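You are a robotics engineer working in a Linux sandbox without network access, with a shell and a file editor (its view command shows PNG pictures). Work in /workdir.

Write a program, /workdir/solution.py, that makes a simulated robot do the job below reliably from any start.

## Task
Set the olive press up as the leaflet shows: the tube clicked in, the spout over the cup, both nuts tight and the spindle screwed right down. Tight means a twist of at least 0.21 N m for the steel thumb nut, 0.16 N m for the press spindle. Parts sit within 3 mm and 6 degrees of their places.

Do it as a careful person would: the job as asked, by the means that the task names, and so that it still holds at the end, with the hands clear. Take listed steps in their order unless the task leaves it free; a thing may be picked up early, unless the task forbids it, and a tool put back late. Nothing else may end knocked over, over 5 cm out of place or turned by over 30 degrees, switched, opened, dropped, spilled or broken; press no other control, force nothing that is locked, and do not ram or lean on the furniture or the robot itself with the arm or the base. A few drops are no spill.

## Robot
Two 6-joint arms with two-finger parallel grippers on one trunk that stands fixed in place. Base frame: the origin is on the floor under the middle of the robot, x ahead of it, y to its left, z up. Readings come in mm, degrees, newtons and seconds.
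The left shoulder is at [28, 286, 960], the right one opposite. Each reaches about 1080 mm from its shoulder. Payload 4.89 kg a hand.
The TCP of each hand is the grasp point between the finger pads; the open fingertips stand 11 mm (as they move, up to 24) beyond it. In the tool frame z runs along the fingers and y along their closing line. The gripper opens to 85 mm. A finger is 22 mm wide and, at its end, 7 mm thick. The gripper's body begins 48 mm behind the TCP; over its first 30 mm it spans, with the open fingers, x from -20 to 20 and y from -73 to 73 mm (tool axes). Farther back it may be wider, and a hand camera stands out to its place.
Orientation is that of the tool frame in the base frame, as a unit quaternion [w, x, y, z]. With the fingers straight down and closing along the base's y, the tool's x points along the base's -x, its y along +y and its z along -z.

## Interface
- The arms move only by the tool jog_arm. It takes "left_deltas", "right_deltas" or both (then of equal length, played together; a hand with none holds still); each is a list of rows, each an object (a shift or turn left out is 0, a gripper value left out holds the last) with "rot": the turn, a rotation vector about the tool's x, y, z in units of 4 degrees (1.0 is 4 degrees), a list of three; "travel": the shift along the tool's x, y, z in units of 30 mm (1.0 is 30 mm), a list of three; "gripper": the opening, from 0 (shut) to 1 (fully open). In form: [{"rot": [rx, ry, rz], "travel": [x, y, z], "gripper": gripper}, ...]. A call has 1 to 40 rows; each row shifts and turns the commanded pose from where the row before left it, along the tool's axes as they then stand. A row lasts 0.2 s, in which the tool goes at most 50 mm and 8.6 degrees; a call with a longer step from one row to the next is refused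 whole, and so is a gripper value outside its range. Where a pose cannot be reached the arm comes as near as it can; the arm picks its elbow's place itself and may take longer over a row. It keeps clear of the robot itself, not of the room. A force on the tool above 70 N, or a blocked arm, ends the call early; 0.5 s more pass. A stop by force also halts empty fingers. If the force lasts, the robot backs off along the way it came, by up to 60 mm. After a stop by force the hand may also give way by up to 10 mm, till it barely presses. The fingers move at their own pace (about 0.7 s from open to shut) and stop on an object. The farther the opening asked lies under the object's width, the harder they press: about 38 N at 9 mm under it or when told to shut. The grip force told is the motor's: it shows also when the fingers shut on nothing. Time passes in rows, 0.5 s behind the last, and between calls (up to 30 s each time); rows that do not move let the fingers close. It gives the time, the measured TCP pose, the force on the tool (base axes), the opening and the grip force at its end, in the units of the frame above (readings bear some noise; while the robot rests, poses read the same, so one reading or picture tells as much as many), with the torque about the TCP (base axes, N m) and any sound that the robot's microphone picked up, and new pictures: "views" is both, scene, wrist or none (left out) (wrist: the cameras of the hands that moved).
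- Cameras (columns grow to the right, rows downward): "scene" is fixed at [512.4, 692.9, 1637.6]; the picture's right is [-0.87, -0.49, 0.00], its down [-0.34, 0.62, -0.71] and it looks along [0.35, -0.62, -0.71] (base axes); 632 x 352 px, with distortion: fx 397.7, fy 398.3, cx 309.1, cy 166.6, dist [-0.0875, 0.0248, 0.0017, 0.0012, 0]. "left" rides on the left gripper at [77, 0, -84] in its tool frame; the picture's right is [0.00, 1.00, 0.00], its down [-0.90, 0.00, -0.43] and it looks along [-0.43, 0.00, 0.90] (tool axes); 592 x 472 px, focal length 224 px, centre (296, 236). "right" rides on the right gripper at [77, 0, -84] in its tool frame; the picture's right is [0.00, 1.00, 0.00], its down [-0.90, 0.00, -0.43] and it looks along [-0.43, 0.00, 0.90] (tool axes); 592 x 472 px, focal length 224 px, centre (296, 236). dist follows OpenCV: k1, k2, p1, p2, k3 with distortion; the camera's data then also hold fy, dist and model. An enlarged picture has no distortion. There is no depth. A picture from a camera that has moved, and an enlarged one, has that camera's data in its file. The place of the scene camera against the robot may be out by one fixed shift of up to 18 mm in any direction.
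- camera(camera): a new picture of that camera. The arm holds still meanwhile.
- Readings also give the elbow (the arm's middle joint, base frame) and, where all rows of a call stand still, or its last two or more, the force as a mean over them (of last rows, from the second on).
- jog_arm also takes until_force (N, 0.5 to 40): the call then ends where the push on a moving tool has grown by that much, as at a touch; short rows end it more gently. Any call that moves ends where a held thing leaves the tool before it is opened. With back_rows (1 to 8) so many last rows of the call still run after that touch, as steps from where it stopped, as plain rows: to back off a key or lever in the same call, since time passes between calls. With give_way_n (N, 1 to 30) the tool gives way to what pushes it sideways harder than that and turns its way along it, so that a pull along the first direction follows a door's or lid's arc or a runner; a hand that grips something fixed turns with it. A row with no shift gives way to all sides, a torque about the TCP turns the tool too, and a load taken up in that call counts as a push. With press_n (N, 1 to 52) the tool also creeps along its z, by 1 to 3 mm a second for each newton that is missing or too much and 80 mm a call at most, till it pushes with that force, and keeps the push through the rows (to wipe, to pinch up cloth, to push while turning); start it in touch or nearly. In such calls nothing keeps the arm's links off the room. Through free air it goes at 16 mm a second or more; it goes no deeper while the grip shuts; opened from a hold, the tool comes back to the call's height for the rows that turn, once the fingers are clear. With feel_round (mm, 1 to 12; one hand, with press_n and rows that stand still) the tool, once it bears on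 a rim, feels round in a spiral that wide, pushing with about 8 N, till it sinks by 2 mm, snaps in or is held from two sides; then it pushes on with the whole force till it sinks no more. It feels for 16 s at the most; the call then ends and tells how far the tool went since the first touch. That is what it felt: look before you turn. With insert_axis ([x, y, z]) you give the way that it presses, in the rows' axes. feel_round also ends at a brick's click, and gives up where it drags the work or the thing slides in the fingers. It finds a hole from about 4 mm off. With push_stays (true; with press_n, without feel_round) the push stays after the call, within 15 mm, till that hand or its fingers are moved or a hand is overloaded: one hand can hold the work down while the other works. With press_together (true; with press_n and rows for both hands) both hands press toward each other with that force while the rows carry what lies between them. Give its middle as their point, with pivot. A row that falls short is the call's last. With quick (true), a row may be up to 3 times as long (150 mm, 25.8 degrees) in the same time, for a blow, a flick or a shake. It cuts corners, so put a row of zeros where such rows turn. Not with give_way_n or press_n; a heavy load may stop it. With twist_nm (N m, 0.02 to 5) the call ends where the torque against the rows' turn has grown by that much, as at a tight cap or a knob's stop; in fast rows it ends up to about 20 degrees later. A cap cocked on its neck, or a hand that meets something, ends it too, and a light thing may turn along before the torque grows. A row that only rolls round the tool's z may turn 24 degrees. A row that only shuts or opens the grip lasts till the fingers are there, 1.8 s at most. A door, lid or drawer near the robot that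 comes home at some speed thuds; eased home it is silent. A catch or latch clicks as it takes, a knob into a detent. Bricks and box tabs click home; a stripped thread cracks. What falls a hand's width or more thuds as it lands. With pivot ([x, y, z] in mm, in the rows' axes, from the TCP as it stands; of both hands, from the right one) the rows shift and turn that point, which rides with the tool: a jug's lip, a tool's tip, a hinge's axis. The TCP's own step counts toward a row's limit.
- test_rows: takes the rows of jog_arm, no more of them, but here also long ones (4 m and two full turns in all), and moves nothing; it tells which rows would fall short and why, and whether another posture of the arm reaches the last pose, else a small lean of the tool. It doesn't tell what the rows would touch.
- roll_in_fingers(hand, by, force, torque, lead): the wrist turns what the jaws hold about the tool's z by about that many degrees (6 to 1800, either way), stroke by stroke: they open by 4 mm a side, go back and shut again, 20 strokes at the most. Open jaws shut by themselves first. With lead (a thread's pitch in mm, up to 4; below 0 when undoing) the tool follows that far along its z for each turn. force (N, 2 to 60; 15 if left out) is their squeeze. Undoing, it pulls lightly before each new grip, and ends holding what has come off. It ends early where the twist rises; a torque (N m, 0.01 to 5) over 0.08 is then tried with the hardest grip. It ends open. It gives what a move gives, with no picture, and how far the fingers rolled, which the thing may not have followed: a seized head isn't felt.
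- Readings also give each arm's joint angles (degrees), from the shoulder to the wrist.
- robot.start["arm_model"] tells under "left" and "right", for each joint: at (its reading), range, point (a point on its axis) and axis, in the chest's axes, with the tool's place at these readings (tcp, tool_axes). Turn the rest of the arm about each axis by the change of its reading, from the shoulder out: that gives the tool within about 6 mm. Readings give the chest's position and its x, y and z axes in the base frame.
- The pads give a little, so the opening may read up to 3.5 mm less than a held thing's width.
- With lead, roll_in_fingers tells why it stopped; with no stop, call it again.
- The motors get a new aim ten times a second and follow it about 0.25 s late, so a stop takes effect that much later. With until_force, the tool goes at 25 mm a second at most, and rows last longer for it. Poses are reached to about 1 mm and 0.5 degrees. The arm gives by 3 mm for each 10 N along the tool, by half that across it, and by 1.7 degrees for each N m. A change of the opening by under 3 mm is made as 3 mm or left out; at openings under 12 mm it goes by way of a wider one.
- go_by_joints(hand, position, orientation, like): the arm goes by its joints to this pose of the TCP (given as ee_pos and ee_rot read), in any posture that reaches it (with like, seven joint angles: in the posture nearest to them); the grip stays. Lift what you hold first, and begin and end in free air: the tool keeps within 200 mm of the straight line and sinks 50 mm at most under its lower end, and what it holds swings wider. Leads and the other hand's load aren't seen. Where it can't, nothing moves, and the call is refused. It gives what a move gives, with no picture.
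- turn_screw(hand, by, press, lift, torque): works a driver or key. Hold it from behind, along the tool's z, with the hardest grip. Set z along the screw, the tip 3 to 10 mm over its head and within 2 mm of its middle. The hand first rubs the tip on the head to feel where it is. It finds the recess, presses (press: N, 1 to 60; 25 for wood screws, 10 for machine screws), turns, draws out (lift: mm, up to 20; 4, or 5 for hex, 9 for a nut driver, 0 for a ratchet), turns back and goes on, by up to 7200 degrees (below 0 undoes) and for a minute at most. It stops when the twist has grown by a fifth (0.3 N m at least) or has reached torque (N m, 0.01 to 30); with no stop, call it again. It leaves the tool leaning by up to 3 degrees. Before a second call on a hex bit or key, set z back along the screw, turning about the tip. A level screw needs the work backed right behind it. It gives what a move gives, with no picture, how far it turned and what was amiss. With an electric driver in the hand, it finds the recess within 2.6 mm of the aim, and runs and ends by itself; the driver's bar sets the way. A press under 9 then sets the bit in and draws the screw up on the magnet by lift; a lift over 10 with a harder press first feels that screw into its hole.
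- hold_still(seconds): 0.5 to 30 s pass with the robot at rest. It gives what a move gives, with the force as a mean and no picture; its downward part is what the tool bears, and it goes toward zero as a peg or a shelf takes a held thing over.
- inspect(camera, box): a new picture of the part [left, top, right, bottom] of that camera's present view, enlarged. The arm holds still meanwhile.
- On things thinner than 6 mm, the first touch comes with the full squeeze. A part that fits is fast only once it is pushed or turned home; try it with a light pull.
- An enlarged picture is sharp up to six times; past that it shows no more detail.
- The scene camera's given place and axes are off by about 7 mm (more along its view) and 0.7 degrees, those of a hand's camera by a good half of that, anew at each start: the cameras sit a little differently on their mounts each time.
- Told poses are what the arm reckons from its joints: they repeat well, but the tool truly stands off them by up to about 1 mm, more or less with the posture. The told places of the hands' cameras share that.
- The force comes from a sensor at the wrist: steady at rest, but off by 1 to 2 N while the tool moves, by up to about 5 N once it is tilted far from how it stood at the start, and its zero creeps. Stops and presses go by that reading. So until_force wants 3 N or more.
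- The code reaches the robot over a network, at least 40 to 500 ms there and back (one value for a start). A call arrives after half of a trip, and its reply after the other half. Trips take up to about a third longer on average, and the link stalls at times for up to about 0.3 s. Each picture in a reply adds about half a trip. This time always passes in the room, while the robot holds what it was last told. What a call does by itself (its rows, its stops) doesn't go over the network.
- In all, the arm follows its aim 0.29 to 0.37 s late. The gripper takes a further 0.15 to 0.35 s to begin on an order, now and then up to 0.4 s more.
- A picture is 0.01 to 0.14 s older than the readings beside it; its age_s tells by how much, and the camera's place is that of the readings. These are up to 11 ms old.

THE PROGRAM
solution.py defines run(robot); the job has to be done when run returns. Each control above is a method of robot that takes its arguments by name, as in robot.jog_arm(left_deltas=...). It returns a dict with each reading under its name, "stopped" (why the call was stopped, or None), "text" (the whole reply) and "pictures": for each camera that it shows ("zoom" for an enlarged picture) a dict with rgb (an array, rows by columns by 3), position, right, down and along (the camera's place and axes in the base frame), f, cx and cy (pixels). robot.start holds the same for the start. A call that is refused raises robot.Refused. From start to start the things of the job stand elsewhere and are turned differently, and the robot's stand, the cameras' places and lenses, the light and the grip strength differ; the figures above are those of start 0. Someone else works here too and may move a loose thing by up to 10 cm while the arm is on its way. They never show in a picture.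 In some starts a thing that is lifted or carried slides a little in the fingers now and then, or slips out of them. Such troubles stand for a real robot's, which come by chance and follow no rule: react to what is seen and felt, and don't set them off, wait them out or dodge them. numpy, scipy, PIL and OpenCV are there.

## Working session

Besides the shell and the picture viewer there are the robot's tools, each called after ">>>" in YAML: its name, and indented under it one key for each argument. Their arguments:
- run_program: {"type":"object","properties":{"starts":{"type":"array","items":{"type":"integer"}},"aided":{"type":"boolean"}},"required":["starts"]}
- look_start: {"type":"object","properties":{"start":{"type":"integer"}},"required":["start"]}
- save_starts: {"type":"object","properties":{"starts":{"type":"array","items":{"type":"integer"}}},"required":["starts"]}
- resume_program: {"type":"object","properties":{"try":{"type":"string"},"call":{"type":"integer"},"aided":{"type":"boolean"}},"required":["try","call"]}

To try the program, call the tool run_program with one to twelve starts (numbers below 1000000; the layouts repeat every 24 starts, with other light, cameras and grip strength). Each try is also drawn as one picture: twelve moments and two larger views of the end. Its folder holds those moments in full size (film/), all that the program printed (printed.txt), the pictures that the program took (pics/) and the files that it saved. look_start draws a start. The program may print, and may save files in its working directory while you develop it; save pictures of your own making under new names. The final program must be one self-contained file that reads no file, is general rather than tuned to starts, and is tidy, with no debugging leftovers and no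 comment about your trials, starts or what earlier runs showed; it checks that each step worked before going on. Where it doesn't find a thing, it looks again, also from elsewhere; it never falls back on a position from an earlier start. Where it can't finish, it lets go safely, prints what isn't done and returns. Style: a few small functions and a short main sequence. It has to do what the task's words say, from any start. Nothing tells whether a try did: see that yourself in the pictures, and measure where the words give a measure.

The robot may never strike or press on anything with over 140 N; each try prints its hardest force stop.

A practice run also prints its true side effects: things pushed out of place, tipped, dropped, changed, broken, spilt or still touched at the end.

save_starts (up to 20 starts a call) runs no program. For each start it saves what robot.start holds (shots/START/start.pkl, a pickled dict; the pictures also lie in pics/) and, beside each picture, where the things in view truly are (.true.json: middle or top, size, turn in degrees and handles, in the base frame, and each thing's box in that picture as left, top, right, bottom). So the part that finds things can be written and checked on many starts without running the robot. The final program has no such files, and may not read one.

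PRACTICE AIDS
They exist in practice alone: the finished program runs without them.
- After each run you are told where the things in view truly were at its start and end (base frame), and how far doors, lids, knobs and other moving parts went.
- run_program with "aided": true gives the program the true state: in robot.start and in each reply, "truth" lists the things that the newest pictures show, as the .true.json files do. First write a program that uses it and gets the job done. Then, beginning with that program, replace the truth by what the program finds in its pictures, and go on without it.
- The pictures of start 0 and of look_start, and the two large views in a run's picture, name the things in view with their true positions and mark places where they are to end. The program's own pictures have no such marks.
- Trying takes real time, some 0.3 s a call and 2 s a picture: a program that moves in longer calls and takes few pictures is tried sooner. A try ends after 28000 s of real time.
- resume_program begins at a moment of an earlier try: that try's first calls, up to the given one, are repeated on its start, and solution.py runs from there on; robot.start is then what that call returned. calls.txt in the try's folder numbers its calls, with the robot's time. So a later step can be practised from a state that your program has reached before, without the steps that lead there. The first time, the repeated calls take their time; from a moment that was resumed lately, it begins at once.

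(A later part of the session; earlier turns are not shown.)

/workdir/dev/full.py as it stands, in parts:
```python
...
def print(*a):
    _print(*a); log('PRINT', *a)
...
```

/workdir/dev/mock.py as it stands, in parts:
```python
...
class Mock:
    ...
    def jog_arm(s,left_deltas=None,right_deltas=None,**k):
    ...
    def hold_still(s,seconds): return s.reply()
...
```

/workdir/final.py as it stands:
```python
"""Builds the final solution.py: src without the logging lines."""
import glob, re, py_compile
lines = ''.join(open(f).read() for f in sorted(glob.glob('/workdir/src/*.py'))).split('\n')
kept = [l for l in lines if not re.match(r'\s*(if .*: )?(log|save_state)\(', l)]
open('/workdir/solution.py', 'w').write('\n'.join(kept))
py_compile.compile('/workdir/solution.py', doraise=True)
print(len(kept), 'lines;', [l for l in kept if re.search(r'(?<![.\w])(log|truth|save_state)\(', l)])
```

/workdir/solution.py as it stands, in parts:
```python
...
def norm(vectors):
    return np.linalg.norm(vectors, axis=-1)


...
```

View /workdir/runs/040_start118/film.png

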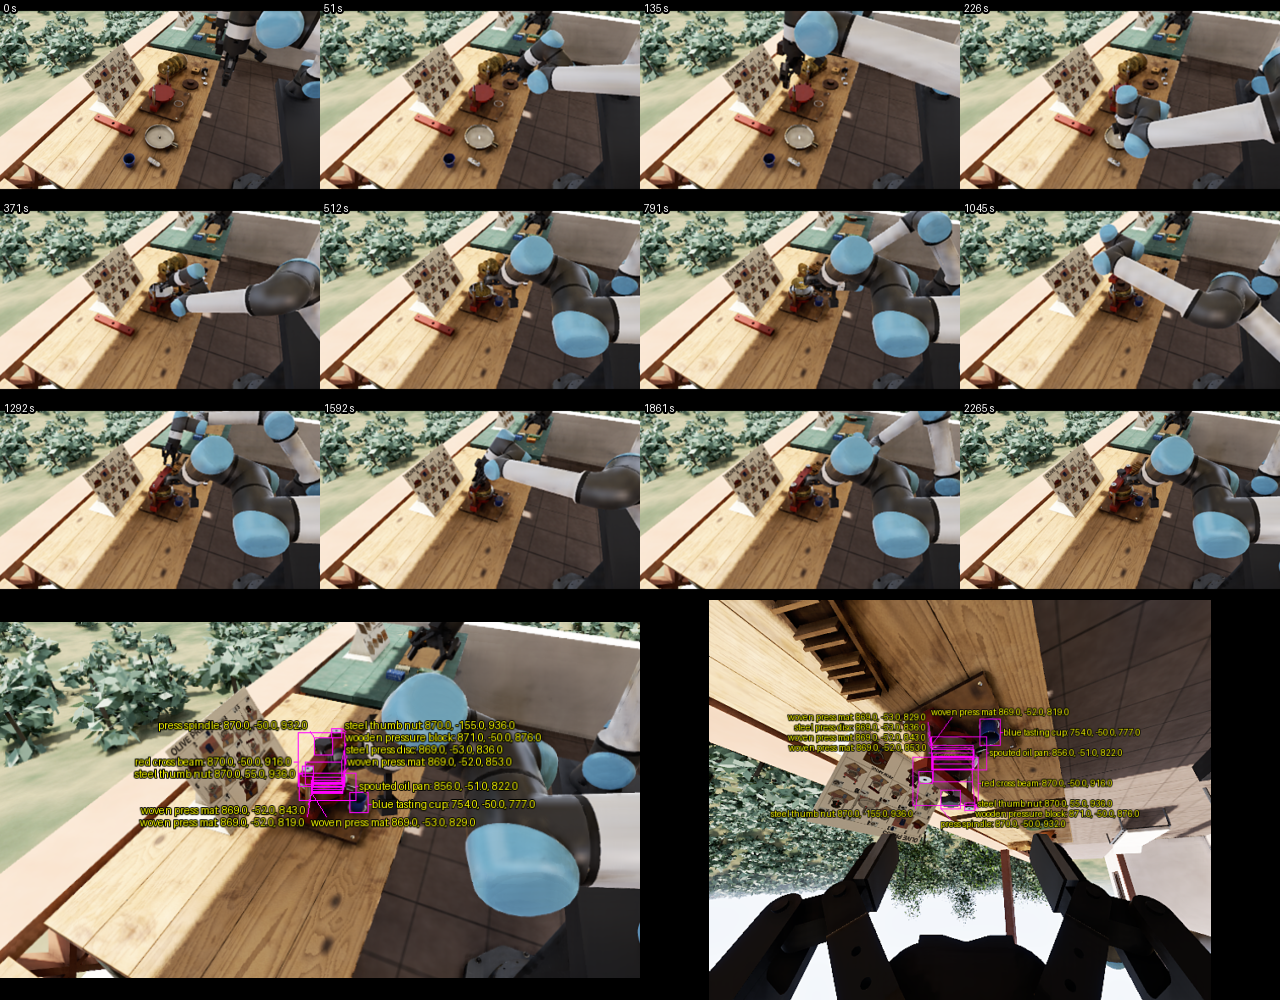

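```bash
cd /workdir && sed -n 1150,1556p solution.py
```

```text
def ways_to_take(arm, thing, grasps, blocks):
    """Plans for those of the grasps in which the arm can get at a thing."""
    plans = []
    for way, flipped in itertools.product(grasps, (False, True)):
        here, ease = easiest(arm, thing.part, thing.pose, way, flipped, way.opening, thing.part.lift, blocks)
        plans.append(Plan(ease - way.cost - 10 * flipped, way, flipped, here))
    return [plan for plan in plans if plan.ease > -math.inf]


def best_plan(arm, part, ways, place, blocks):
    """The best of the ways to take a part that also get it to this place, or None."""
    plans = []
    for plan in ways:
        goal, ease = easiest(arm, part, place, plan.grasp, plan.flipped, plan.grasp.width + 8, part.entry + HOVER, blocks)
        plans.append(dataclasses.replace(plan, ease=plan.ease + ease, goal=goal))
    return max((plan for plan in plans if plan.ease > -math.inf), key=lambda plan: plan.ease, default=None)


def plan_move(arm, thing, place, blocks):
    """A way to take a thing straight to its place, or None."""
    return best_plan(arm, thing.part, ways_to_take(arm, thing, thing.part.grasps, blocks), place, blocks)


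def free_spots(arm, part, blocks):
    """Poses in which a part can rest on this arm's half of the table."""
    for (rest, _), x, y, yaw in itertools.product(part.rests[::-1], (800, 730), (400, 320, 480), (0, 45, -45, 90, -90, 135, -135, 180)):
        spot = shift(x, arm.outwards * y, TABLE) @ spin('z', yaw) @ rest
        if part.rests is not IN_THE_RACK and gaps(carry_balls(spot, part.balls), blocks).min() > 40:
            yield spot


def plan_shift(arm, thing, place, blocks):
    """A way to shift a thing to a free spot of the table from which it can be taken to its place, or None."""
    part = thing.part
    ways = ways_to_take(arm, thing, [*part.grasps, *part.makeshifts], blocks) if part.makeshifts else []
    ways = sorted(ways, key=lambda plan: -plan.ease)[:12]
    for spot in free_spots(arm, part, blocks):
        plan = best_plan(arm, part, ways, spot, blocks)
        if plan and plan_move(arm, Thing(part, spot, 1), place, blocks):
            return plan
    return None


def reach(arm, tool, part):
    """Goes forward, with care, to a pose in which the open fingers stand about a part."""
    arm.settle(tool @ shift(z=-50))
    for _ in range(2):
        if not arm.follow(tool, step=5, until_force=6) or norm(between(arm.pose, tool)[:3]) < 2.5:
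            return
    raise Trouble(f'the fingers met something at the {part.name}')


def close_on(arm, way, part):
    arm.grip(way.width - 12)
    if not max(way.width - 5, 1.5) < arm.opening < way.width + 7:
        raise Trouble(f'the fingers missed the {part.name}')


def take(arm, thing, plan):
    """Grips the thing and lifts it; the arm then knows it as its load."""
    part, here = thing.part, plan.here
    arm.other.stand_by()
    arm.grip(plan.grasp.opening)
    arm.go(here @ plan.grasp.hold @ BACK, plan.flipped)
    if not thing.astray:
        arm.feel()
        lookalikes = () if part is PAN else part.lookalikes     # from here a finger may hide the pan's spout
        seen = look_at(arm, part, here, [other for other in lookalikes if other[2, 2] > 0])
        if seen.mark < 0.15 or norm(between(here, seen.pose)[:3]) > 15 or norm(between(here, seen.pose)[3:]) > 25:
            raise Trouble(f'the {part.name} is no longer where it was')
        here = seen.pose
    tool = here @ plan.grasp.hold
    reach(arm, tool, part)
    close_on(arm, plan.grasp, part)
    arm.blocks.pop(thing, None)
    arm.taken = Thing(part, here, 1)
    carry_as(arm, part, here)
    arm.move(shift(z=part.lift) @ tool, step=12)


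def carry_as(arm, part, pose):
    arm.held = inverse(arm.pose) @ pose
    arm.load = [carry_balls(arm.held, part.balls)]


def swung(pose, pads, angles, slides):
    """The poses to which a held part can swing and slide between the pads."""
    return [pads @ spin('y', angle) @ shift(-x, 0, -z) @ inverse(pads) @ pose for angle in angles for x, z in slides]


def check_hold(arm, part):
    """Measures how the part sits in the fingers."""
    arm.feel()
    guess, pads = arm.pose @ arm.held, arm.pose @ shift(z=15)
    sight = unit((pads - arm.pose @ arm.mount)[:3, 3])
    lookalikes = [guess @ other for other in part.lookalikes if other[0, 0] > 0.9 and abs((arm.held @ other - arm.held)[1, 3]) < 2]
    nearby = [*lookalikes, *(shift(*step * sight) @ guess for step in (-5, 5)), *swung(guess, pads, (-9, 9), [(0, 0)])]
    slides = np.unique(np.round(carry(inverse(pads) @ guess, part.balls[:, :3])[:, ::2] / 20), axis=0) * 20
    farther = swung(guess, pads, range(-75, 76, 15), [(0, 0), *slides[::len(slides) // 14 + 1]])
    for guesses, stiffness in ((nearby, IN_THE_JAWS), (nearby + farther, SAGGING)):
        seen = look_with_both(arm, part, part.close_outline, [guess, *guesses], pads, stiffness)
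        if seen.mark > 0.55:
            break
    if seen.mark < 0.5:
        raise Trouble(f'the {part.name} has shifted in the fingers')
    carry_as(arm, part, seen.pose)


def lower(arm, part, goal, start, end):
    """Takes the held part down to a touch, giving way to the side where it binds; returns its height over the goal."""
    tool = goal @ inverse(arm.held)
    arm.settle(shift(z=start) @ tool)
    free, aside = arm.feel(), np.zeros(2)
    for height in np.arange(start - 3, end - 1, -3):
        if arm.follow(*[shift(*aside, height) @ tool] * 3):
            raise Trouble(f'the {part.name} could not be lowered ({arm.reply["stopped"]})')
        push = arm.force - free
        if push[2] > part.push:
            arm.move(shift(*aside, max(height, arm.pose[2, 3] - tool[2, 3] - 1)) @ tool)
            break
        aside = np.clip(aside + push[:2] / 6, -3, 3)
    return arm.pose[2, 3] - tool[2, 3]


def release(arm, by=12):
    arm.grip(arm.opening + by)
    arm.load, arm.held = [], None
    arm.move(arm.aim @ BACK, step=10)


def go_over(arm, part, goal):
    """Carries the held part to above a goal."""
    arm.go(shift(z=part.entry + HOVER) @ goal @ inverse(arm.held), arm.joints[4] < 0)


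def set_aside(arm, part, spot):
    """Sets the held part down on the table or, feeling for its slot, in the rack."""
    go_over(arm, part, spot)
    for y in (0, 2, -2, 4, -4):
        if lower(arm, part, shift(y=y) @ spot, part.entry + 15, -15) < 10 or part.rests is not IN_THE_RACK:
            break
    release(arm)


def usable(arm, part, goals):
    """Those of the goals to which the arm can lower the part as it is held."""
    blocks = arm.obstacles('table') - (0, 0, 0, 0, 0, 0, 3)
    for goal in goals:
        tool = goal @ inverse(arm.held)
        if arm.ease((tool, shift(z=part.entry) @ tool), arm.joints[4] < 0, arm.opening, blocks) > -math.inf:
            yield goal


def fit_in(arm, part, goal):
    """Lowers the held part into its place, trying to the sides where it will not go in, and lets go.

    A layer is not lowered to a touch, as a finger is under it; it slides down the tube by itself.
    """
    layer = part.rests is IN_THE_RACK
    go_over(arm, part, goal)
    for x, y in ((0, 0), (0, 0), (0, 1.7), (0, -1.7), (1.7, 0), (-1.7, 0)):
        check_hold(arm, part)
        turns = [goal] if part.symmetry >= 180 else [goal @ spin('z', angle) for angle in sorted(range(-40, 41, 8), key=abs)]
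        goal = next(usable(arm, part, turns), None)
        if goal is None:
            break
        if norm(between(arm.pose @ arm.held, goal)[3:]) > 6:
            go_over(arm, part, goal)
        if lower(arm, part, shift(x, y) @ goal, part.entry, 0 if layer else -8) < 2.2:
            return release(arm, 8 if layer else 12)
        arm.move(shift(z=part.entry + HOVER / 2) @ goal @ inverse(arm.held), step=8)
    raise Trouble(f'the {part.name} would not go into its place')


def bring(seer, thing, seat):
    """Takes a thing to its seat in the press and returns the arm that did so.

    Where no grasp will do for that, it only shifts the thing to a better spot, and returns None.
    """
    for arm, planner in itertools.product((seer, seer.other), (plan_move, plan_shift)):
        plan = planner(arm, thing, arm.press @ seat, arm.obstacles(thing, 'table'))
        if plan:
            take(arm, thing, plan)
            if planner is plan_shift:
                return set_aside(arm, thing.part, plan.goal)
            fit_in(arm, thing.part, plan.goal)
            return arm
    raise Trouble(f'there is no way to take the {thing.part.name}')


def back_off(arm):
    """Puts down what the hand still holds, if possible where it came from, or draws the empty hand away."""
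    if arm.held is not None:
        arm.follow(shift(z=30) @ arm.aim, step=8)
        part, origin = arm.taken.part, arm.taken.pose
        spots = [origin, *free_spots(arm, part, arm.obstacles('table')), *part.turned(origin)]
        for spot in [*itertools.islice(usable(arm, part, spots), 4), origin]:
            with contextlib.suppress(Trouble):
                if arm.held is not None:
                    return set_aside(arm, part, spot)
    if arm.held is None and gaps(arm.balls(), arm.obstacles()).min() < 70:
        arm.grip(arm.opening + 14)
        arm.follow(arm.aim @ BACK, step=10)


@contextlib.contextmanager
def attempt(arms):
    """After a mishap, gets the hands clear so that the step can be tried again."""
    try:
        yield
    except Trouble as trouble:
        print(f'Mishap: {trouble}.')
        for arm in arms:
            back_off(arm)


# ---------------------------------------------------------------- the steps

TUBE_TOP = 878.0
LOWEST_RELEASE, FINGER_ROOM = 860.0, 25.0       # for a level layer with a finger under it: over the pan's rim, over the stack
PAN_SEAT = shift(0.9, 0.5, BED)                 # the layers settle towards the hand that lets them go, so it leans the other way
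PAN_RELEASE = shift(1.5, 1.0, BED)              # the pan, too, settles towards the robot


@dataclasses.dataclass
class Thread:
    length: float           # from its first bite to tight
    pitch: float
    torque: float           # N m, with a margin over what counts as tight
    grasps: list


NUT_THREAD = Thread(7.5, 1.25, 0.33, NUT.grasps[:3])
SPINDLE_THREAD = Thread(12, 2, 0.28, [grasp(shift(z=65) @ pointing(0, tilt) @ shift(z=12), 51, tilt / 8) for tilt in (20, 30, 40)])


def sits(thing, goal):
    """Whether a thing is seen to be in this pose."""
    part = thing.part
    miss = min((between(goal, pose) for pose in part.turned(thing.pose)), key=lambda miss: norm(miss[3:]))
    turn = miss[3:] if part.symmetry >= 180 else miss[3:5]
    return thing.mark > 0.25 and norm(miss[:3]) < part.slack and norm(turn) < 4.5


def put(arms, loose, part, seat, release_at=None):
    """Gets a loose part into its seat, which is given in the press's frame, and sees that it is there."""
    press_views, before, astray = watch(arms), None, False
    for _ in range(7):
        for arm in arms:
            arm.taken = None
        with attempt(arms):
            arm, thing = astray and find_stray(arms, part, loose, *before) or find(arms, part, loose)
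            if not astray:
                before = (press_views + [each.table_view for each in arms],
                          [other for each in arms for other in each.things if other is not thing])
            if not sits(thing, arm.press @ seat):
                arm = bring(arm, thing, seat if release_at is None else release_at)
                if arm is None:
                    continue
                if not sits(look_in_press(arm, part, seat), arm.press @ seat):
                    raise Trouble(f'the {part.name} does not sit right')
            loose.remove(part)
            arm.blocks.pop(thing, None)
            arm.blocks[part, len(loose)] = part.blocks(arm.press @ seat)
            return arm
        astray = astray or any(arm.taken for arm in arms)
    raise Trouble(f'the {part.name} is not in its place')


def press_down(arm, top):
    """Presses on a point with the edge of the shut fingers until something snaps."""
    blocks = np.array(arm.blocks['press'], float)
    tools = [(tilt, top @ pointing(azimuth, tilt) @ shift(-11, 0, -tip_length(0))) for azimuth in range(-60, 61, 15) for tilt in (15, 25, 35)]
    _, tool = max(tools, key=lambda entry: arm.ease((entry[1], shift(z=30) @ entry[1]), False, 0, blocks) - entry[0] / 5)
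    arm.grip(0)
    arm.go(shift(z=30) @ tool)
    arm.settle(shift(z=8) @ tool)
    free = arm.feel()
    for depth in range(0, 52, 4):
        if arm.follow(shift(z=-depth) @ tool) or 'snap' in arm.sounds or arm.force[2] - free[2] > 52 or arm.pose[2, 3] < tool[2, 3] - 9:
            break
    arm.move(shift(z=30) @ tool, step=10)


def click_tube(arm, seat):
    """Presses the tube home; returns where its axis then stands in the press's frame."""
    for _ in range(4):
        tube = look_in_press(arm, TUBE, seat)
        if 'snap' in arm.sounds + arm.other.sounds and sits(tube, arm.press @ seat):
            return shift(*(inverse(arm.press) @ tube.pose)[:2, 3])
        with attempt([arm]):
            press_down(arm, shift(*tube.pose[:2, 3], TUBE_TOP))
    raise Trouble('the tube has not clicked in')


def stack_layers(arms, loose, axis):
    """Threads mats and disc on the tube; returns the height of the stack's top."""
    top = PAN_FLOOR
    for part in (MAT, MAT, DISC, MAT, MAT):
        thickness = part.grasps[0].width
        put(arms, loose, part, axis @ shift(z=top + thickness / 2), axis @ shift(z=max(LOWEST_RELEASE, top + FINGER_ROOM)))
        top += thickness
    return top


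def plan_strokes(arms, seat, thread, blocks):
    """The arm, the grasp, the part's pose at the start of a stroke and the stroke's angle that suit best."""
    plans = []
    for arm, way, swing, azimuth in itertools.product(arms, thread.grasps, (60, 90, 120), range(-30, 121, 15)):
        start = arm.press @ seat @ spin('z', azimuth)
        tools = [start @ shift(z=height) @ spin('z', -angle) @ way.hold
                 for angle in range(0, swing + 1, 30) for height in (1.5, thread.length + 25)]
        plans.append((arm.ease(tools, False, way.width + 14, blocks) + swing / 6 - way.cost, arm, way, start, swing))
    ease, *plan = max(plans, key=lambda plan: plan[0])
    if ease == -math.inf:
        raise Trouble('there is no room to turn')
    return plan


def twist(arm, axis):
    """The torque with which the tool turns a thing clockwise about an upright axis."""
    return arm.moment[2] + np.cross((arm.pose - axis)[:3, 3] / 1000, arm.force)[2]


def stroke(arm, part, thread, way, start, angles):
    """Grips, turns clockwise, lets go and swings back; returns the angle, whether it met a stop and the last torque.

    It turns through the angles, or with none in small steps up to the thread's torque.
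    """
    def helix(turns, sink=0):
        return [start @ shift(z=-sink - thread.pitch * turn / 360) @ spin('z', -turn) @ way.hold for turn in turns]

    free = twist(arm, start)
    close_on(arm, way, part)
    if angles:
        stopped = bool(arm.follow(*helix(angles, 1), twist_nm=0.2))
    else:
        for tool in helix(np.arange(1.5, 26, 1.5)):
            arm.follow(tool)
            if twist(arm, start) - free > thread.torque + 0.05:
                break
        stopped = twist(arm, start) - free > 0.7 * thread.torque
    angle, torque = -bearing((inverse(start) @ arm.pose @ inverse(way.hold))[:, 0]), twist(arm, start)
    arm.grip(way.width + 14)
    torque -= twist(arm, start)
    arm.move(*helix(np.linspace(angle, 0, math.ceil(abs(angle) / 6.9) + 2), thread.pitch * angle / 720))
    return angle, stopped, torque


def tighten(arms, part, seat, thread, height, blocks):
    """Turns a part that stands this high over its seat down its thread, until the torque is reached."""
    arm, way, start, swing = plan_strokes(arms, seat, thread, blocks)
    arm.grip(way.width + 14)
    arm.go(start @ shift(z=height) @ way.hold @ BACK)
    reach(arm, start @ shift(z=height) @ way.hold, part)
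    stopped = False
    while height > -2.5:
        step = 6 if height > 1.2 else 3
        angle, stopped, torque = stroke(arm, part, thread, way, start @ shift(z=height), () if stopped else range(step, swing + 1, step))
        height -= thread.pitch * max(angle, 10) / 360
        if torque > thread.torque:
            return arm.move(arm.aim @ BACK, step=10)
    raise Trouble(f'the {part.name} turns without getting tight')


def screw_down(arms, loose, part, seat, thread):
    """Sets a nut or the spindle on its thread and screws it right down."""
    height = thread.length
    arm = put(arms, loose, part, shift(z=height) @ seat)
    for _ in range(4):
        with attempt(arms):
            tighten(arms, part, seat, thread, height, arm.obstacles('table', (part, len(loose))))
            if sits(look_in_press(arm, part, seat), arm.press @ seat):
                return
        seen = max((look_in_press(arm, part, shift(z=rise) @ seat) for rise in np.linspace(0, thread.length, 4)), key=lambda thing: thing.mark)
        height = np.clip(seen.pose[2, 3] - seat[2, 3], 0, thread.length)
    raise Trouble(f'the {part.name} is not tight')


def set_up(arms, loose):
    survey(arms, loose)
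    put(arms, loose, CUP, shift(RING_X, 0, BOARD))
    put(arms, loose, PAN, PAN_SEAT, PAN_RELEASE)
    tube_seat = PAN_SEAT @ shift(z=PAN_FLOOR - BED)
    axis = click_tube(put(arms, loose, TUBE, tube_seat @ shift(z=1)), tube_seat)
    top = stack_layers(arms, loose, axis)
    put(arms, loose, BLOCK, shift(z=top), shift(*axis[:2, 3] / 3, top))
    put(arms, loose, BEAM, shift(z=SHOULDERS))
    for y in POSTS:
        screw_down(arms, loose, NUT, shift(0, y, BEAM_TOP), NUT_THREAD)
    screw_down(arms, loose, SPINDLE, shift(z=top + 37), SPINDLE_THREAD)


def run(robot):
    blocks = {'table': [TABLE_BLOCK], 'unseen': [(*TABLE_BLOCK[:6], STUD_TOPS + 5)], 'rack': []}
    arms = right, left = Arm(robot, 'right', blocks), Arm(robot, 'left', blocks)
    right.other, left.other = left, right
    loose = [CUP, PAN, TUBE, MAT, MAT, DISC, MAT, MAT, BLOCK, BEAM, NUT, NUT, SPINDLE]
    try:
        set_up(arms, loose)
        print('The press is set up.')
    except Trouble as trouble:
        print(f'Not done: {trouble}. Still to be fitted: {", ".join(part.name for part in loose) or "nothing"}.')
        for arm in arms:
            with contextlib.suppress(Trouble):
                back_off(arm)
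                arm.stand_by()
```

```bash
cd /workdir && cp solution.py old/solution_040.py && rm -rf old/src_040 && cp -r src old/src_040 && grep -H "Mishap\|Not done" runs/03[2-9]_start*/printed.txt runs/040_start*/printed.txt | cut -c1-170 | head -80
cat > /tmp/probe_spindle.py <<'E'
import numpy as np
def run(robot):
    def show(tag, r):
        for h in ('left', 'right'):
            p, f, m = (np.array(r[f'{h}_{k}'], float) for k in ('ee_pos', 'force', 'moment'))
            print(tag, h, p.round(1), 'open', r[f'{h}_opening'], 'F', f, 'M', m,
                  'twist', round(m[2] + np.cross((p - (871, 1, 0)) / 1000, f)[2], 3))
    r = robot.hold_still(seconds=1)
    show('gripping', r)
    hand = min(('left', 'right'), key=lambda h: np.linalg.norm(np.array(r[f'{h}_ee_pos']) - (871, 1, 950)))
    robot.jog_arm(**{f'{hand}_deltas': [{'gripper': 0.8}] * 4})
    show('open', robot.hold_still(seconds=1))
E
cp /tmp/probe_spindle.py solution.py
```

```text
runs/032_start49/printed.txt:Mishap: the cup is no longer where it was.
runs/032_start50/printed.txt:Mishap: the disc would not go into its place.
runs/032_start50/printed.txt:Mishap: the disc was not found.
runs/032_start50/printed.txt:Mishap: the disc was not found.
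runs/032_start50/printed.txt:Mishap: the disc was not found.
runs/032_start50/printed.txt:Mishap: the disc was not found.
runs/032_start50/printed.txt:Mishap: the disc was not found.
runs/032_start50/printed.txt:Mishap: the disc was not found.
runs/032_start50/printed.txt:Not done: the disc is not in its place. Still to be fitted: disc, mat, mat, block, beam, nut, nut, spindle.
runs/032_start52/printed.txt:Mishap: the fingers missed the beam.
runs/032_start52/printed.txt:Mishap: the fingers missed the beam.
runs/032_start52/printed.txt:Mishap: there is no way to take the beam.
runs/032_start52/printed.txt:Mishap: there is no way to take the beam.
runs/032_start52/printed.txt:Mishap: there is no way to take the beam.
runs/032_start52/printed.txt:Mishap: there is no way to take the beam.
runs/032_start52/printed.txt:Mishap: there is no way to take the beam.
runs/032_start52/printed.txt:Not done: the beam is not in its place. Still to be fitted: beam, nut, nut, spindle.
runs/032_start53/printed.txt:Mishap: the mat does not sit right.
runs/032_start53/printed.txt:Mishap: the mat does not sit right.
runs/032_start53/printed.txt:Mishap: the mat would not go into its place.
runs/032_start53/printed.txt:Mishap: the disc was not found.
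runs/032_start53/printed.txt:Mishap: the disc was not found.
runs/032_start53/printed.txt:Mishap: the disc was not found.
runs/032_start53/printed.txt:Mishap: the disc was not found.
runs/032_start53/printed.txt:Mishap: the disc was not found.
runs/032_start53/printed.txt:Mishap: the disc was not found.
runs/032_start53/printed.txt:Mishap: the disc was not found.
runs/032_start53/printed.txt:Not done: the disc is not in its place. Still to be fitted: disc, mat, mat, block, beam, nut, nut, spindle.
runs/032_start56/printed.txt:Mishap: the mat does not sit right.
runs/032_start56/printed.txt:Mishap: the disc does not sit right.
runs/032_start56/printed.txt:Mishap: there is no way to take the disc.
runs/032_start56/printed.txt:Mishap: there is no way to take the disc.
runs/032_start56/printed.txt:Mishap: there is no way to take the disc.
runs/032_start56/printed.txt:Mishap: there is no way to take the disc.
runs/032_start56/printed.txt:Mishap: there is no way to take the disc.
runs/032_start56/printed.txt:Mishap: there is no way to take the disc.
runs/032_start56/printed.txt:Not done: the disc is not in its place. Still to be fitted: disc, mat, mat, block, beam, nut, nut, spindle.
runs/034_start48/printed.txt:Mishap: the fingers missed the cup.
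runs/034_start48/printed.txt:Mishap: the mat does not sit right.
runs/034_start48/printed.txt:Mishap: the mat does not sit right.
runs/034_start48/printed.txt:Mishap: the mat does not sit right.
runs/034_start48/printed.txt:Mishap: the mat was not found.
runs/034_start48/printed.txt:Mishap: the mat was not found.
runs/034_start48/printed.txt:Mishap: the mat was not found.
runs/034_start48/printed.txt:Mishap: the mat was not found.
runs/034_start48/printed.txt:Not done: the mat is not in its place. Still to be fitted: mat, disc, mat, mat, block, beam, nut, nut, spindle.
runs/034_start55/printed.txt:Mishap: the mat does not sit right.
runs/034_start55/printed.txt:Mishap: the mat does not sit right.
runs/034_start55/printed.txt:Mishap: the mat would not go into its place.
runs/034_start55/printed.txt:Mishap: the mat would not go into its place.
runs/034_start55/printed.txt:Mishap: the mat would not go into its place.
runs/034_start55/printed.txt:Mishap: the mat does not sit right.
runs/034_start55/printed.txt:Mishap: the mat was not found.
runs/034_start55/printed.txt:Not done: the mat is not in its place. Still to be fitted: mat, disc, mat, mat, block, beam, nut, nut, spindle.
runs/034_start57/printed.txt:Mishap: the right arm did not get through (stopped in row 4 (right hand): the held thing left the tool; the commanded pose is now the measure
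runs/034_start57/printed.txt:Mishap: the mat would not go into its place.
runs/034_start57/printed.txt:Mishap: the beam is no longer where it was.
runs/034_start57/printed.txt:Mishap: the spindle is no longer where it was.
runs/034_start57/printed.txt:Mishap: the spindle is no longer where it was.
runs/034_start57/printed.txt:Mishap: the spindle is no longer where it was.
runs/034_start58/printed.txt:Mishap: the right arm did not get through (stopped in row 15 (right hand): the held thing left the tool; the commanded pose is now the measur
runs/034_start58/printed.txt:Mishap: the right arm did not get through (stopped in row 21 (right hand): the held thing left the tool; the commanded pose is now the measur
runs/034_start58/printed.txt:Mishap: the fingers missed the mat.
runs/034_start58/printed.txt:Mishap: the fingers missed the mat.
runs/034_start58/printed.txt:Mishap: the fingers missed the mat.
runs/034_start58/printed.txt:Mishap: the fingers missed the mat.
runs/034_start58/printed.txt:Mishap: there is no way to take the mat.
runs/034_start58/printed.txt:Mishap: the fingers missed the mat.
runs/034_start58/printed.txt:Mishap: there is no way to take the mat.
runs/034_start58/printed.txt:Not done: the mat is not in its place. Still to be fitted: mat, block, beam, nut, nut, spindle.
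runs/034_start59/printed.txt:Mishap: the mat does not sit right.
runs/034_start59/printed.txt:Mishap: the mat does not sit right.
runs/034_start59/printed.txt:Mishap: the mat would not go into its place.
runs/034_start59/printed.txt:Mishap: the mat would not go into its place.
runs/034_start59/printed.txt:Mishap: the mat would not go into its place.
runs/034_start59/printed.txt:Mishap: the mat is no longer where it was.
runs/034_start59/printed.txt:Mishap: the mat is no longer where it was.
runs/034_start59/printed.txt:Not done: the mat is not in its place. Still to be fitted: mat, disc, mat, mat, block, beam, nut, nut, spindle.
runs/034_start60/printed.txt:Mishap: the mat does not sit right.
runs/034_start60/printed.txt:Mishap: the mat does not sit right.
```

>>> resume_program:
  try: "040_start114"
  call: 962

```text
start 114: the program ran to its end; ended at 2143 s after 3 calls; force stops 0; side effects: none; picture: runs/041_start114/film.png
truly, at the start (base frame, mm): blue tasting cup middle [833.0, 521.0, 763.0], turned 146.0 degrees; spouted oil pan middle [716.0, 224.0, 752.0], turned -83.0 degrees; woven press mat middle [965.0, -215.0, 806.0], turned -10.0 degrees; woven press mat middle [955.0, -266.0, 806.0], turned -10.0 degrees; steel press disc middle [927.0, -419.0, 806.0], turned -10.0 degrees; woven press mat middle [946.0, -317.0, 806.0], turned -10.0 degrees; woven press mat middle [936.0, -368.0, 806.0], turned -10.0 degrees; wooden pressure block middle [691.0, -255.0, 758.0], turned 92.0 degrees; red cross beam middle [946.0, 282.0, 752.0], turned 108.0 degrees; centre tube middle [704.0, 408.0, 751.0], turned -32.0 degrees; steel thumb nut middle [706.0, -407.0, 748.0], turned -41.0 degrees; steel thumb nut middle [816.0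, -222.0, 748.0], turned -106.0 degrees; press spindle middle [784.0, -443.0, 757.0], turned 65.0 degrees
truly, at the end (base frame, mm): blue tasting cup middle [754.0, 0.0, 777.0], turned 117.0 degrees; spouted oil pan middle [856.0, 0.0, 822.0], turned -90.0 degrees; woven press mat middle [869.0, -1.0, 853.0], turned -15.0 degrees; woven press mat middle [869.0, -1.0, 843.0], turned 54.0 degrees; steel press disc middle [869.0, -1.0, 836.0], turned 64.0 degrees; woven press mat middle [869.0, -1.0, 829.0], turned 65.0 degrees; woven press mat middle [869.0, -1.0, 819.0], turned 55.0 degrees; wooden pressure block middle [871.0, 1.0, 876.0], turned 112.0 degrees; red cross beam middle [871.0, 1.0, 916.0], turned 90.0 degrees; centre tube middle [871.0, 0.0, 845.0], turned 160.0 degrees; steel thumb nut middle [870.0, -105.0, 936.0], turned -26.0 degrees; steel thumb nut middle [870.0, 105.0, 936.0], turned -85.0 degrees; press spindle middle [871.0, 1.0, 932.0], turned 31.0 degrees; leaflet middle [1132.0, 37.0, 873.0], turned -90.0 degrees; mat rack middle [946.0, -315.0, 761.0], turned -101.0 degrees; spindle block middle [792.0, -400.0, 755.0], turned -124.0 degrees
gripping left [865.   -0.  968.5] open 54.0 F [-3.2 -2.4  1.4] M [-0.46 -0.32  0.13] twist 0.141
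gripping right [ 672.5 -282.6 1136.4] open 85.2 F [ 1.3 -3.4 -0.5] M [0.41 0.11 0.27] twist 1.314
open left [8.652e+02 9.000e-01 9.677e+02] open 68.1 F [-2.3  0.8 -0.6] M [-0.18 -0.32 -0.17] twist -0.175
open right [ 672.6 -282.5 1136.3] open 85.2 F [ 1.3 -3.5 -0.3] M [0.38 0.12 0.27] twist 1.333
```

```bash
cd /workdir && cp old/solution_040.py solution.py && grep -n "PAN_SEAT =\|PAN_RELEASE =" src/*.py; grep -H "Mishap\|Not done" runs/03[7-9]_start*/printed.txt | cut -c1-190; sed -n 800,870p solution.py
```

```text
src/80_steps.py:5:PAN_SEAT = shift(0.9, 0.5, BED)                 # the layers settle towards the hand that lets them go, so it leans the other way
src/80_steps.py:6:PAN_RELEASE = shift(1.5, 1.0, BED)              # the pan, too, settles towards the robot
runs/037_start84/printed.txt:Mishap: the right arm did not get through (stopped in row 6 (right hand): the held thing left the tool; the commanded pose is now the measured one).
runs/037_start84/printed.txt:Mishap: the right arm did not get through (stopped in row 5 (right hand): the held thing left the tool; the commanded pose is now the measured one).
runs/037_start84/printed.txt:Mishap: the right arm did not get through (stopped in row 9 (right hand): the held thing left the tool; the commanded pose is now the measured one).
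runs/037_start85/printed.txt:Mishap: the left arm did not get through (stopped in row 4 (left hand): the held thing left the tool; the commanded pose is now the measured one).
runs/037_start86/printed.txt:Mishap: the right arm did not get through (stopped in row 6 (right hand): the held thing left the tool; the commanded pose is now the measured one).
runs/037_start87/printed.txt:Mishap: the fingers missed the block.
runs/037_start87/printed.txt:Mishap: the spindle is no longer where it was.
runs/037_start88/printed.txt:Mishap: the disc is no longer where it was.
runs/037_start89/printed.txt:Mishap: the right arm did not get through (stopped in row 5 (right hand): the held thing left the tool; the commanded pose is now the measured one).
runs/037_start89/printed.txt:Mishap: the right arm did not get through (stopped in row 4 (right hand): the held thing left the tool; the commanded pose is now the measured one).
runs/037_start90/printed.txt:Mishap: the pan does not sit right.
runs/037_start90/printed.txt:Mishap: the left arm did not get through (stopped in row 16 (left hand): the held thing left the tool; the commanded pose is now the measured one).
runs/037_start92/printed.txt:Mishap: the left arm did not get through (stopped in row 4 (left hand): the held thing left the tool; the commanded pose is now the measured one).
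runs/037_start94/printed.txt:Mishap: the pan does not sit right.
runs/037_start94/printed.txt:Mishap: the right arm did not get through (stopped in row 6 (right hand): the held thing left the tool; the commanded pose is now the measured one).
runs/038_start100/printed.txt:Mishap: the pan would not go into its place.
runs/038_start100/printed.txt:Mishap: the fingers missed the pan.
runs/038_start100/printed.txt:Mishap: the right arm did not get through (stopped in row 5 (right hand): the held thing left the tool; the commanded pose is now the measured one).
runs/038_start100/printed.txt:Mishap: the right arm did not get through (stopped in row 5 (right hand): the held thing left the tool; the commanded pose is now the measured one).
runs/038_start101/printed.txt:Mishap: the cup is no longer where it was.
runs/038_start103/printed.txt:Mishap: the left arm did not get through (stopped in row 12 (left hand): the held thing left the tool; the commanded pose is now the measured one).
runs/038_start104/printed.txt:Mishap: the pan would not go into its place.
runs/038_start107/printed.txt:Mishap: the left arm did not get through (stopped in row 11 (left hand): the held thing left the tool; the commanded pose is now the measured one).
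runs/038_start107/printed.txt:Mishap: the fingers missed the nut.
runs/038_start107/printed.txt:Mishap: the right arm did not get through (stopped in row 7 (right hand): the held thing left the tool; the commanded pose is now the measured one).
runs/038_start98/printed.txt:Mishap: the fingers missed the tube.
runs/039_start100/printed.txt:Mishap: the pan would not go into its place.
runs/039_start100/printed.txt:Mishap: the beam is no longer where it was.
        middle = (self.balls[:, :3].min(axis=0) + self.balls[:, :3].max(axis=0)) / 2
        return carry(pose, middle), np.max(norm(self.balls[:, :3] - middle) + self.balls[:, 3])


PRESS_BALLS = np.vstack([balls_at([(0, y, z) for y in POSTS for z in range(810, 950, 15)], 14), (0, 0, 790, 90)])
UPRIGHT = [(np.eye(4), [0])]
IN_THE_RACK = [(shift(z=67) @ spin('y', -90), range(0, 180, 5))]

BED_PLATE = Part('press', bed_outline, RED, np.array([(0, 0, BED - 80, 80)]), [(shift(z=-TABLE), range(-20, 21, 4))])
STAND = Part('stand', stand_outline, DARK, balls_at([(x, y, 15) for x in (-15, 15) for y in (-15, 15)], 15), UPRIGHT)
CUP = Part('cup', cup_outline, BLUE, np.array([(0, 0, 23, 28)]), [(shift(-23, 0, 22) @ spin('y', 84), ()), *UPRIGHT],
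           grasps=[grasp(shift(z=26) @ pointing(0, tilt), 54, tilt / 5) for tilt in (0, 12, 25)],
           makeshifts=[grasp(shift(z=z) @ pointing(0, tilt, roll) @ shift(z=10), 51, spare=16)
                       for z, tilt in ((30, 40), (30, 50), (30, 85), (22, 130), (22, 140)) for roll in (0, 180)],
           close_outline=cup_body, sure=0.63)
PAN = Part('pan', pan_outline, STEEL, np.vstack([balls_at([*ring(73, 21, 60), *ring(72, 3, 24)], 3), (-92, 0, 10, 13)]),
           [(np.eye(4), range(0, 360, 5))], symmetry=360, slack=2, lookalikes=[spin('z', angle) for angle in range(6, 360, 6)],
           grasps=[grasp(spin('z', angle) @ shift(73.5, 0, 8 + abs(tilt) / 6) @ pointing(90, tilt, roll), 3, abs(tilt) / 3)
                   for angle in (140, 130, 120) for tilt in (0, -20, 20) for roll in (0, 180)])
TUBE = Part('tube', tube_outline, STEEL, balls_at([(0, 0, z) for z in (11, 31, 51)], 12),
            [(shift(-31, 0, 11) @ spin('y', 90), range(0, 360, 10))], entry=21, push=6, lookalikes=[shift(z=62) @ spin('x', 180)],
            grasps=[grasp(shift(9 - 11 * math.cos(math.radians(tilt)), 0, 42) @ pointing(0, tilt, roll), 22)
                    for tilt, roll in ((45, 0), (55, 0), (62, 180), (70, 180))],
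            makeshifts=[grasp(shift(z=z) @ spin('x', skew) @ pointing(0, tilt, roll) @ shift(z=6), 22,
                              abs(z - 31) / 3 + abs(skew), spare=10 + abs(skew) / 2)
                        for z, skew in ((31, 0), (14, 0), (48, 0), (31, -25), (31, 25))
                        for tilt in (40, 55, 70, 90, 110, 125, 140) for roll in (0, 180)],
            close_outline=functools.partial(tube_outline, tint=ANY))
MAT = Part('mat', mat_outline, OLIVE, balls_at([*ring(54, 0, 24), *ring(30, 0, 8)], 7), IN_THE_RACK,
           lift=105, hang=25, entry=27, slack=5, sure=0.6, lookalikes=[shift(z=-10), shift(z=10)], seat_outline=mat_far_side,
           grasps=[grasp(shift(x=-40) @ pointing(0, 90, roll), 10) for roll in (90, -90)])
DISC = Part('disc', disc_outline, STEEL, balls_at([*ring(56, 0, 24), *ring(30, 0, 8)], 5), IN_THE_RACK,
            lift=105, hang=25, entry=27, slack=5, lookalikes=[shift(z=-4), shift(z=4)], close_outline=disc_face,
            grasps=[grasp(shift(x=-40) @ pointing(0, 90, roll), 4) for roll in (90, -90)])
BLOCK = Part('block', block_outline, BROWN, np.vstack([balls_at(ring(50, 6, 20), 9), (0, 0, 15, 23)]), UPRIGHT, entry=24, push=6,
             grasps=[grasp(shift(z=18 + tilt / 6) @ pointing(0, tilt), 46, tilt / 5) for tilt in (0, 15, 30)],
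             close_outline=block_top)
BEAM = Part('beam', beam_outline, RED, balls_at([(x, y, 12) for x in (-9, 9) for y in range(-114, 115, 19)], 13),
            [(np.eye(4), range(0, 180, 3))], symmetry=180, entry=42, push=15, sure=0.55,
            grasps=[grasp(shift(0, tilt / 6 - y, 4 + tilt / 7) @ pointing(90, tilt, roll), 40, cost + y / 2, spare=16)
                    for y in (0, 30) for tilt, roll, cost in ((15, 0, 2), (30, 0, 4), (45, 0, 6), (55, 0, 7), (30, 180, 6), (45, 180, 16))],
            makeshifts=[grasp(shift(0, y, 3.5 + 0.36 * abs(lean) + tilt / 7) @ spin('y', lean) @ pointing(90, tilt), 40,
                              lean ** 2 / 12 + abs(y) / 3 + tilt / 8, spare=16)
                        for y in (0, -30, 30, -60, 60) for lean in (0, -8, 8, -15, 15, -21, 21) for tilt in (0, 25)])
NUT = Part('nut', nut_outline, STEEL, balls_at(ring(7, 8, 6), 9), [(shift(-8, 0, 15) @ spin('y', 90), ()), *UPRIGHT],
           push=5, close_outline=nut_body,
           grasps=[grasp(shift(tilt / 15, 0, 3 + tilt / 7) @ pointing(0, tilt), 30, tilt / 8, spare=20) for tilt in (20, 30, 40, 50)],
           makeshifts=[grasp(shift(x, 0, z) @ pointing(0, tilt, roll), 30, spare=10) for roll in (0, 180)
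                       for x, z, tilt in ((0, 5, 0), (5, 10, 65), (5, 11, 90), (6, 8, 130), (5, 9, 140), (3, 10, 155))])
SPINDLE = Part('spindle', spindle_outline, BLACK,
               np.vstack([balls_at(ring(18, 64, 6), 10), balls_at([(0, 0, z) for z in (8, 24, 40)], 9)]),
               [(shift(z=3), range(0, 60, 10)), (shift(-55, 0, 7.5) @ spin('y', 74), range(0, 360, 8))],
               symmetry=60, entry=27, push=8, sure=0.58, lookalikes=[spin('z', angle) for angle in (-20, 20)],
               grasps=[grasp(shift(z=z) @ pointing(0, tilt, roll) @ shift(z=14), 55, tilt / 10 + 2 * (z - 65), spare=16)
                       for z in (65, 70) for tilt in (28, 40, 55, 70, 85) for roll in (0, 180)],
               makeshifts=[*(grasp(shift(-12, 0, 65) @ pointing(0, 90, roll), 16, spare=16) for roll in (90, -90)),
                           *(grasp(shift(z=36) @ pointing(0, tilt, roll) @ shift(z=6), 16, 25) for tilt in (110, 135) for roll in (0, 180))])
# ---------------------------------------------------------------- looking

# Stiffnesses of three shifts, three turns and the part's turn about its own axis.
ON_A_LEVEL = (0.2, 0.2, 20, 20, 20, 0.1, 0.05)     # a part that rests, in the base's axes
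IN_THE_JAWS = (0.1, 0.6, 0.1, 1.5, 0.2, 1.5, 0.1)   # a part that is held, in the tool's axes
SAGGING = (0.1, 0.3, 0.1, 0.4, 0.2, 0.4, 0.1)       # and one that has shifted in the jaws
IN_THE_PRESS = (0.1, 0.1, 0.3, 1, 1, 0.1, 0.05)     # a part that has been fitted, in the base's axes
ANYHOW = (0.05, 0.05, 0.05, 0.05, 0.05, 0.05, 0.05)
VIEWS = ((820, 340, 520, 0, 6), (850, 100, 500, 10, 12), (800, 420, 440, 35, 22))   # x, y, distance, azimuth, tilt


@dataclasses.dataclass(eq=False)
class Thing:
    """A part as seen somewhere, with a mark from 0 to 1 for how well it matched."""
```

```bash
cd /workdir && sed -i 's/^PAN_SEAT = shift(0.9, 0.5, BED)/PAN_SEAT = shift(0.9, 0.6, BED)/; s/^PAN_RELEASE = shift(1.5, 1.0, BED)/PAN_RELEASE = shift(1.7, 1.6, BED)/' src/80_steps.py && python3 final.py && python3 -m py_compile solution.py && diff old/solution_040.py solution.py
```

```text
1557 lines; []
1370,1371c1370,1371
< PAN_SEAT = shift(0.9, 0.5, BED)                 # the layers settle towards the hand that lets them go, so it leans the other way
< PAN_RELEASE = shift(1.5, 1.0, BED)              # the pan, too, settles towards the robot
---
> PAN_SEAT = shift(0.9, 0.6, BED)                 # the layers settle towards the hand that lets them go, so it leans the other way
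> PAN_RELEASE = shift(1.7, 1.6, BED)              # the pan, too, settles towards the robot
```

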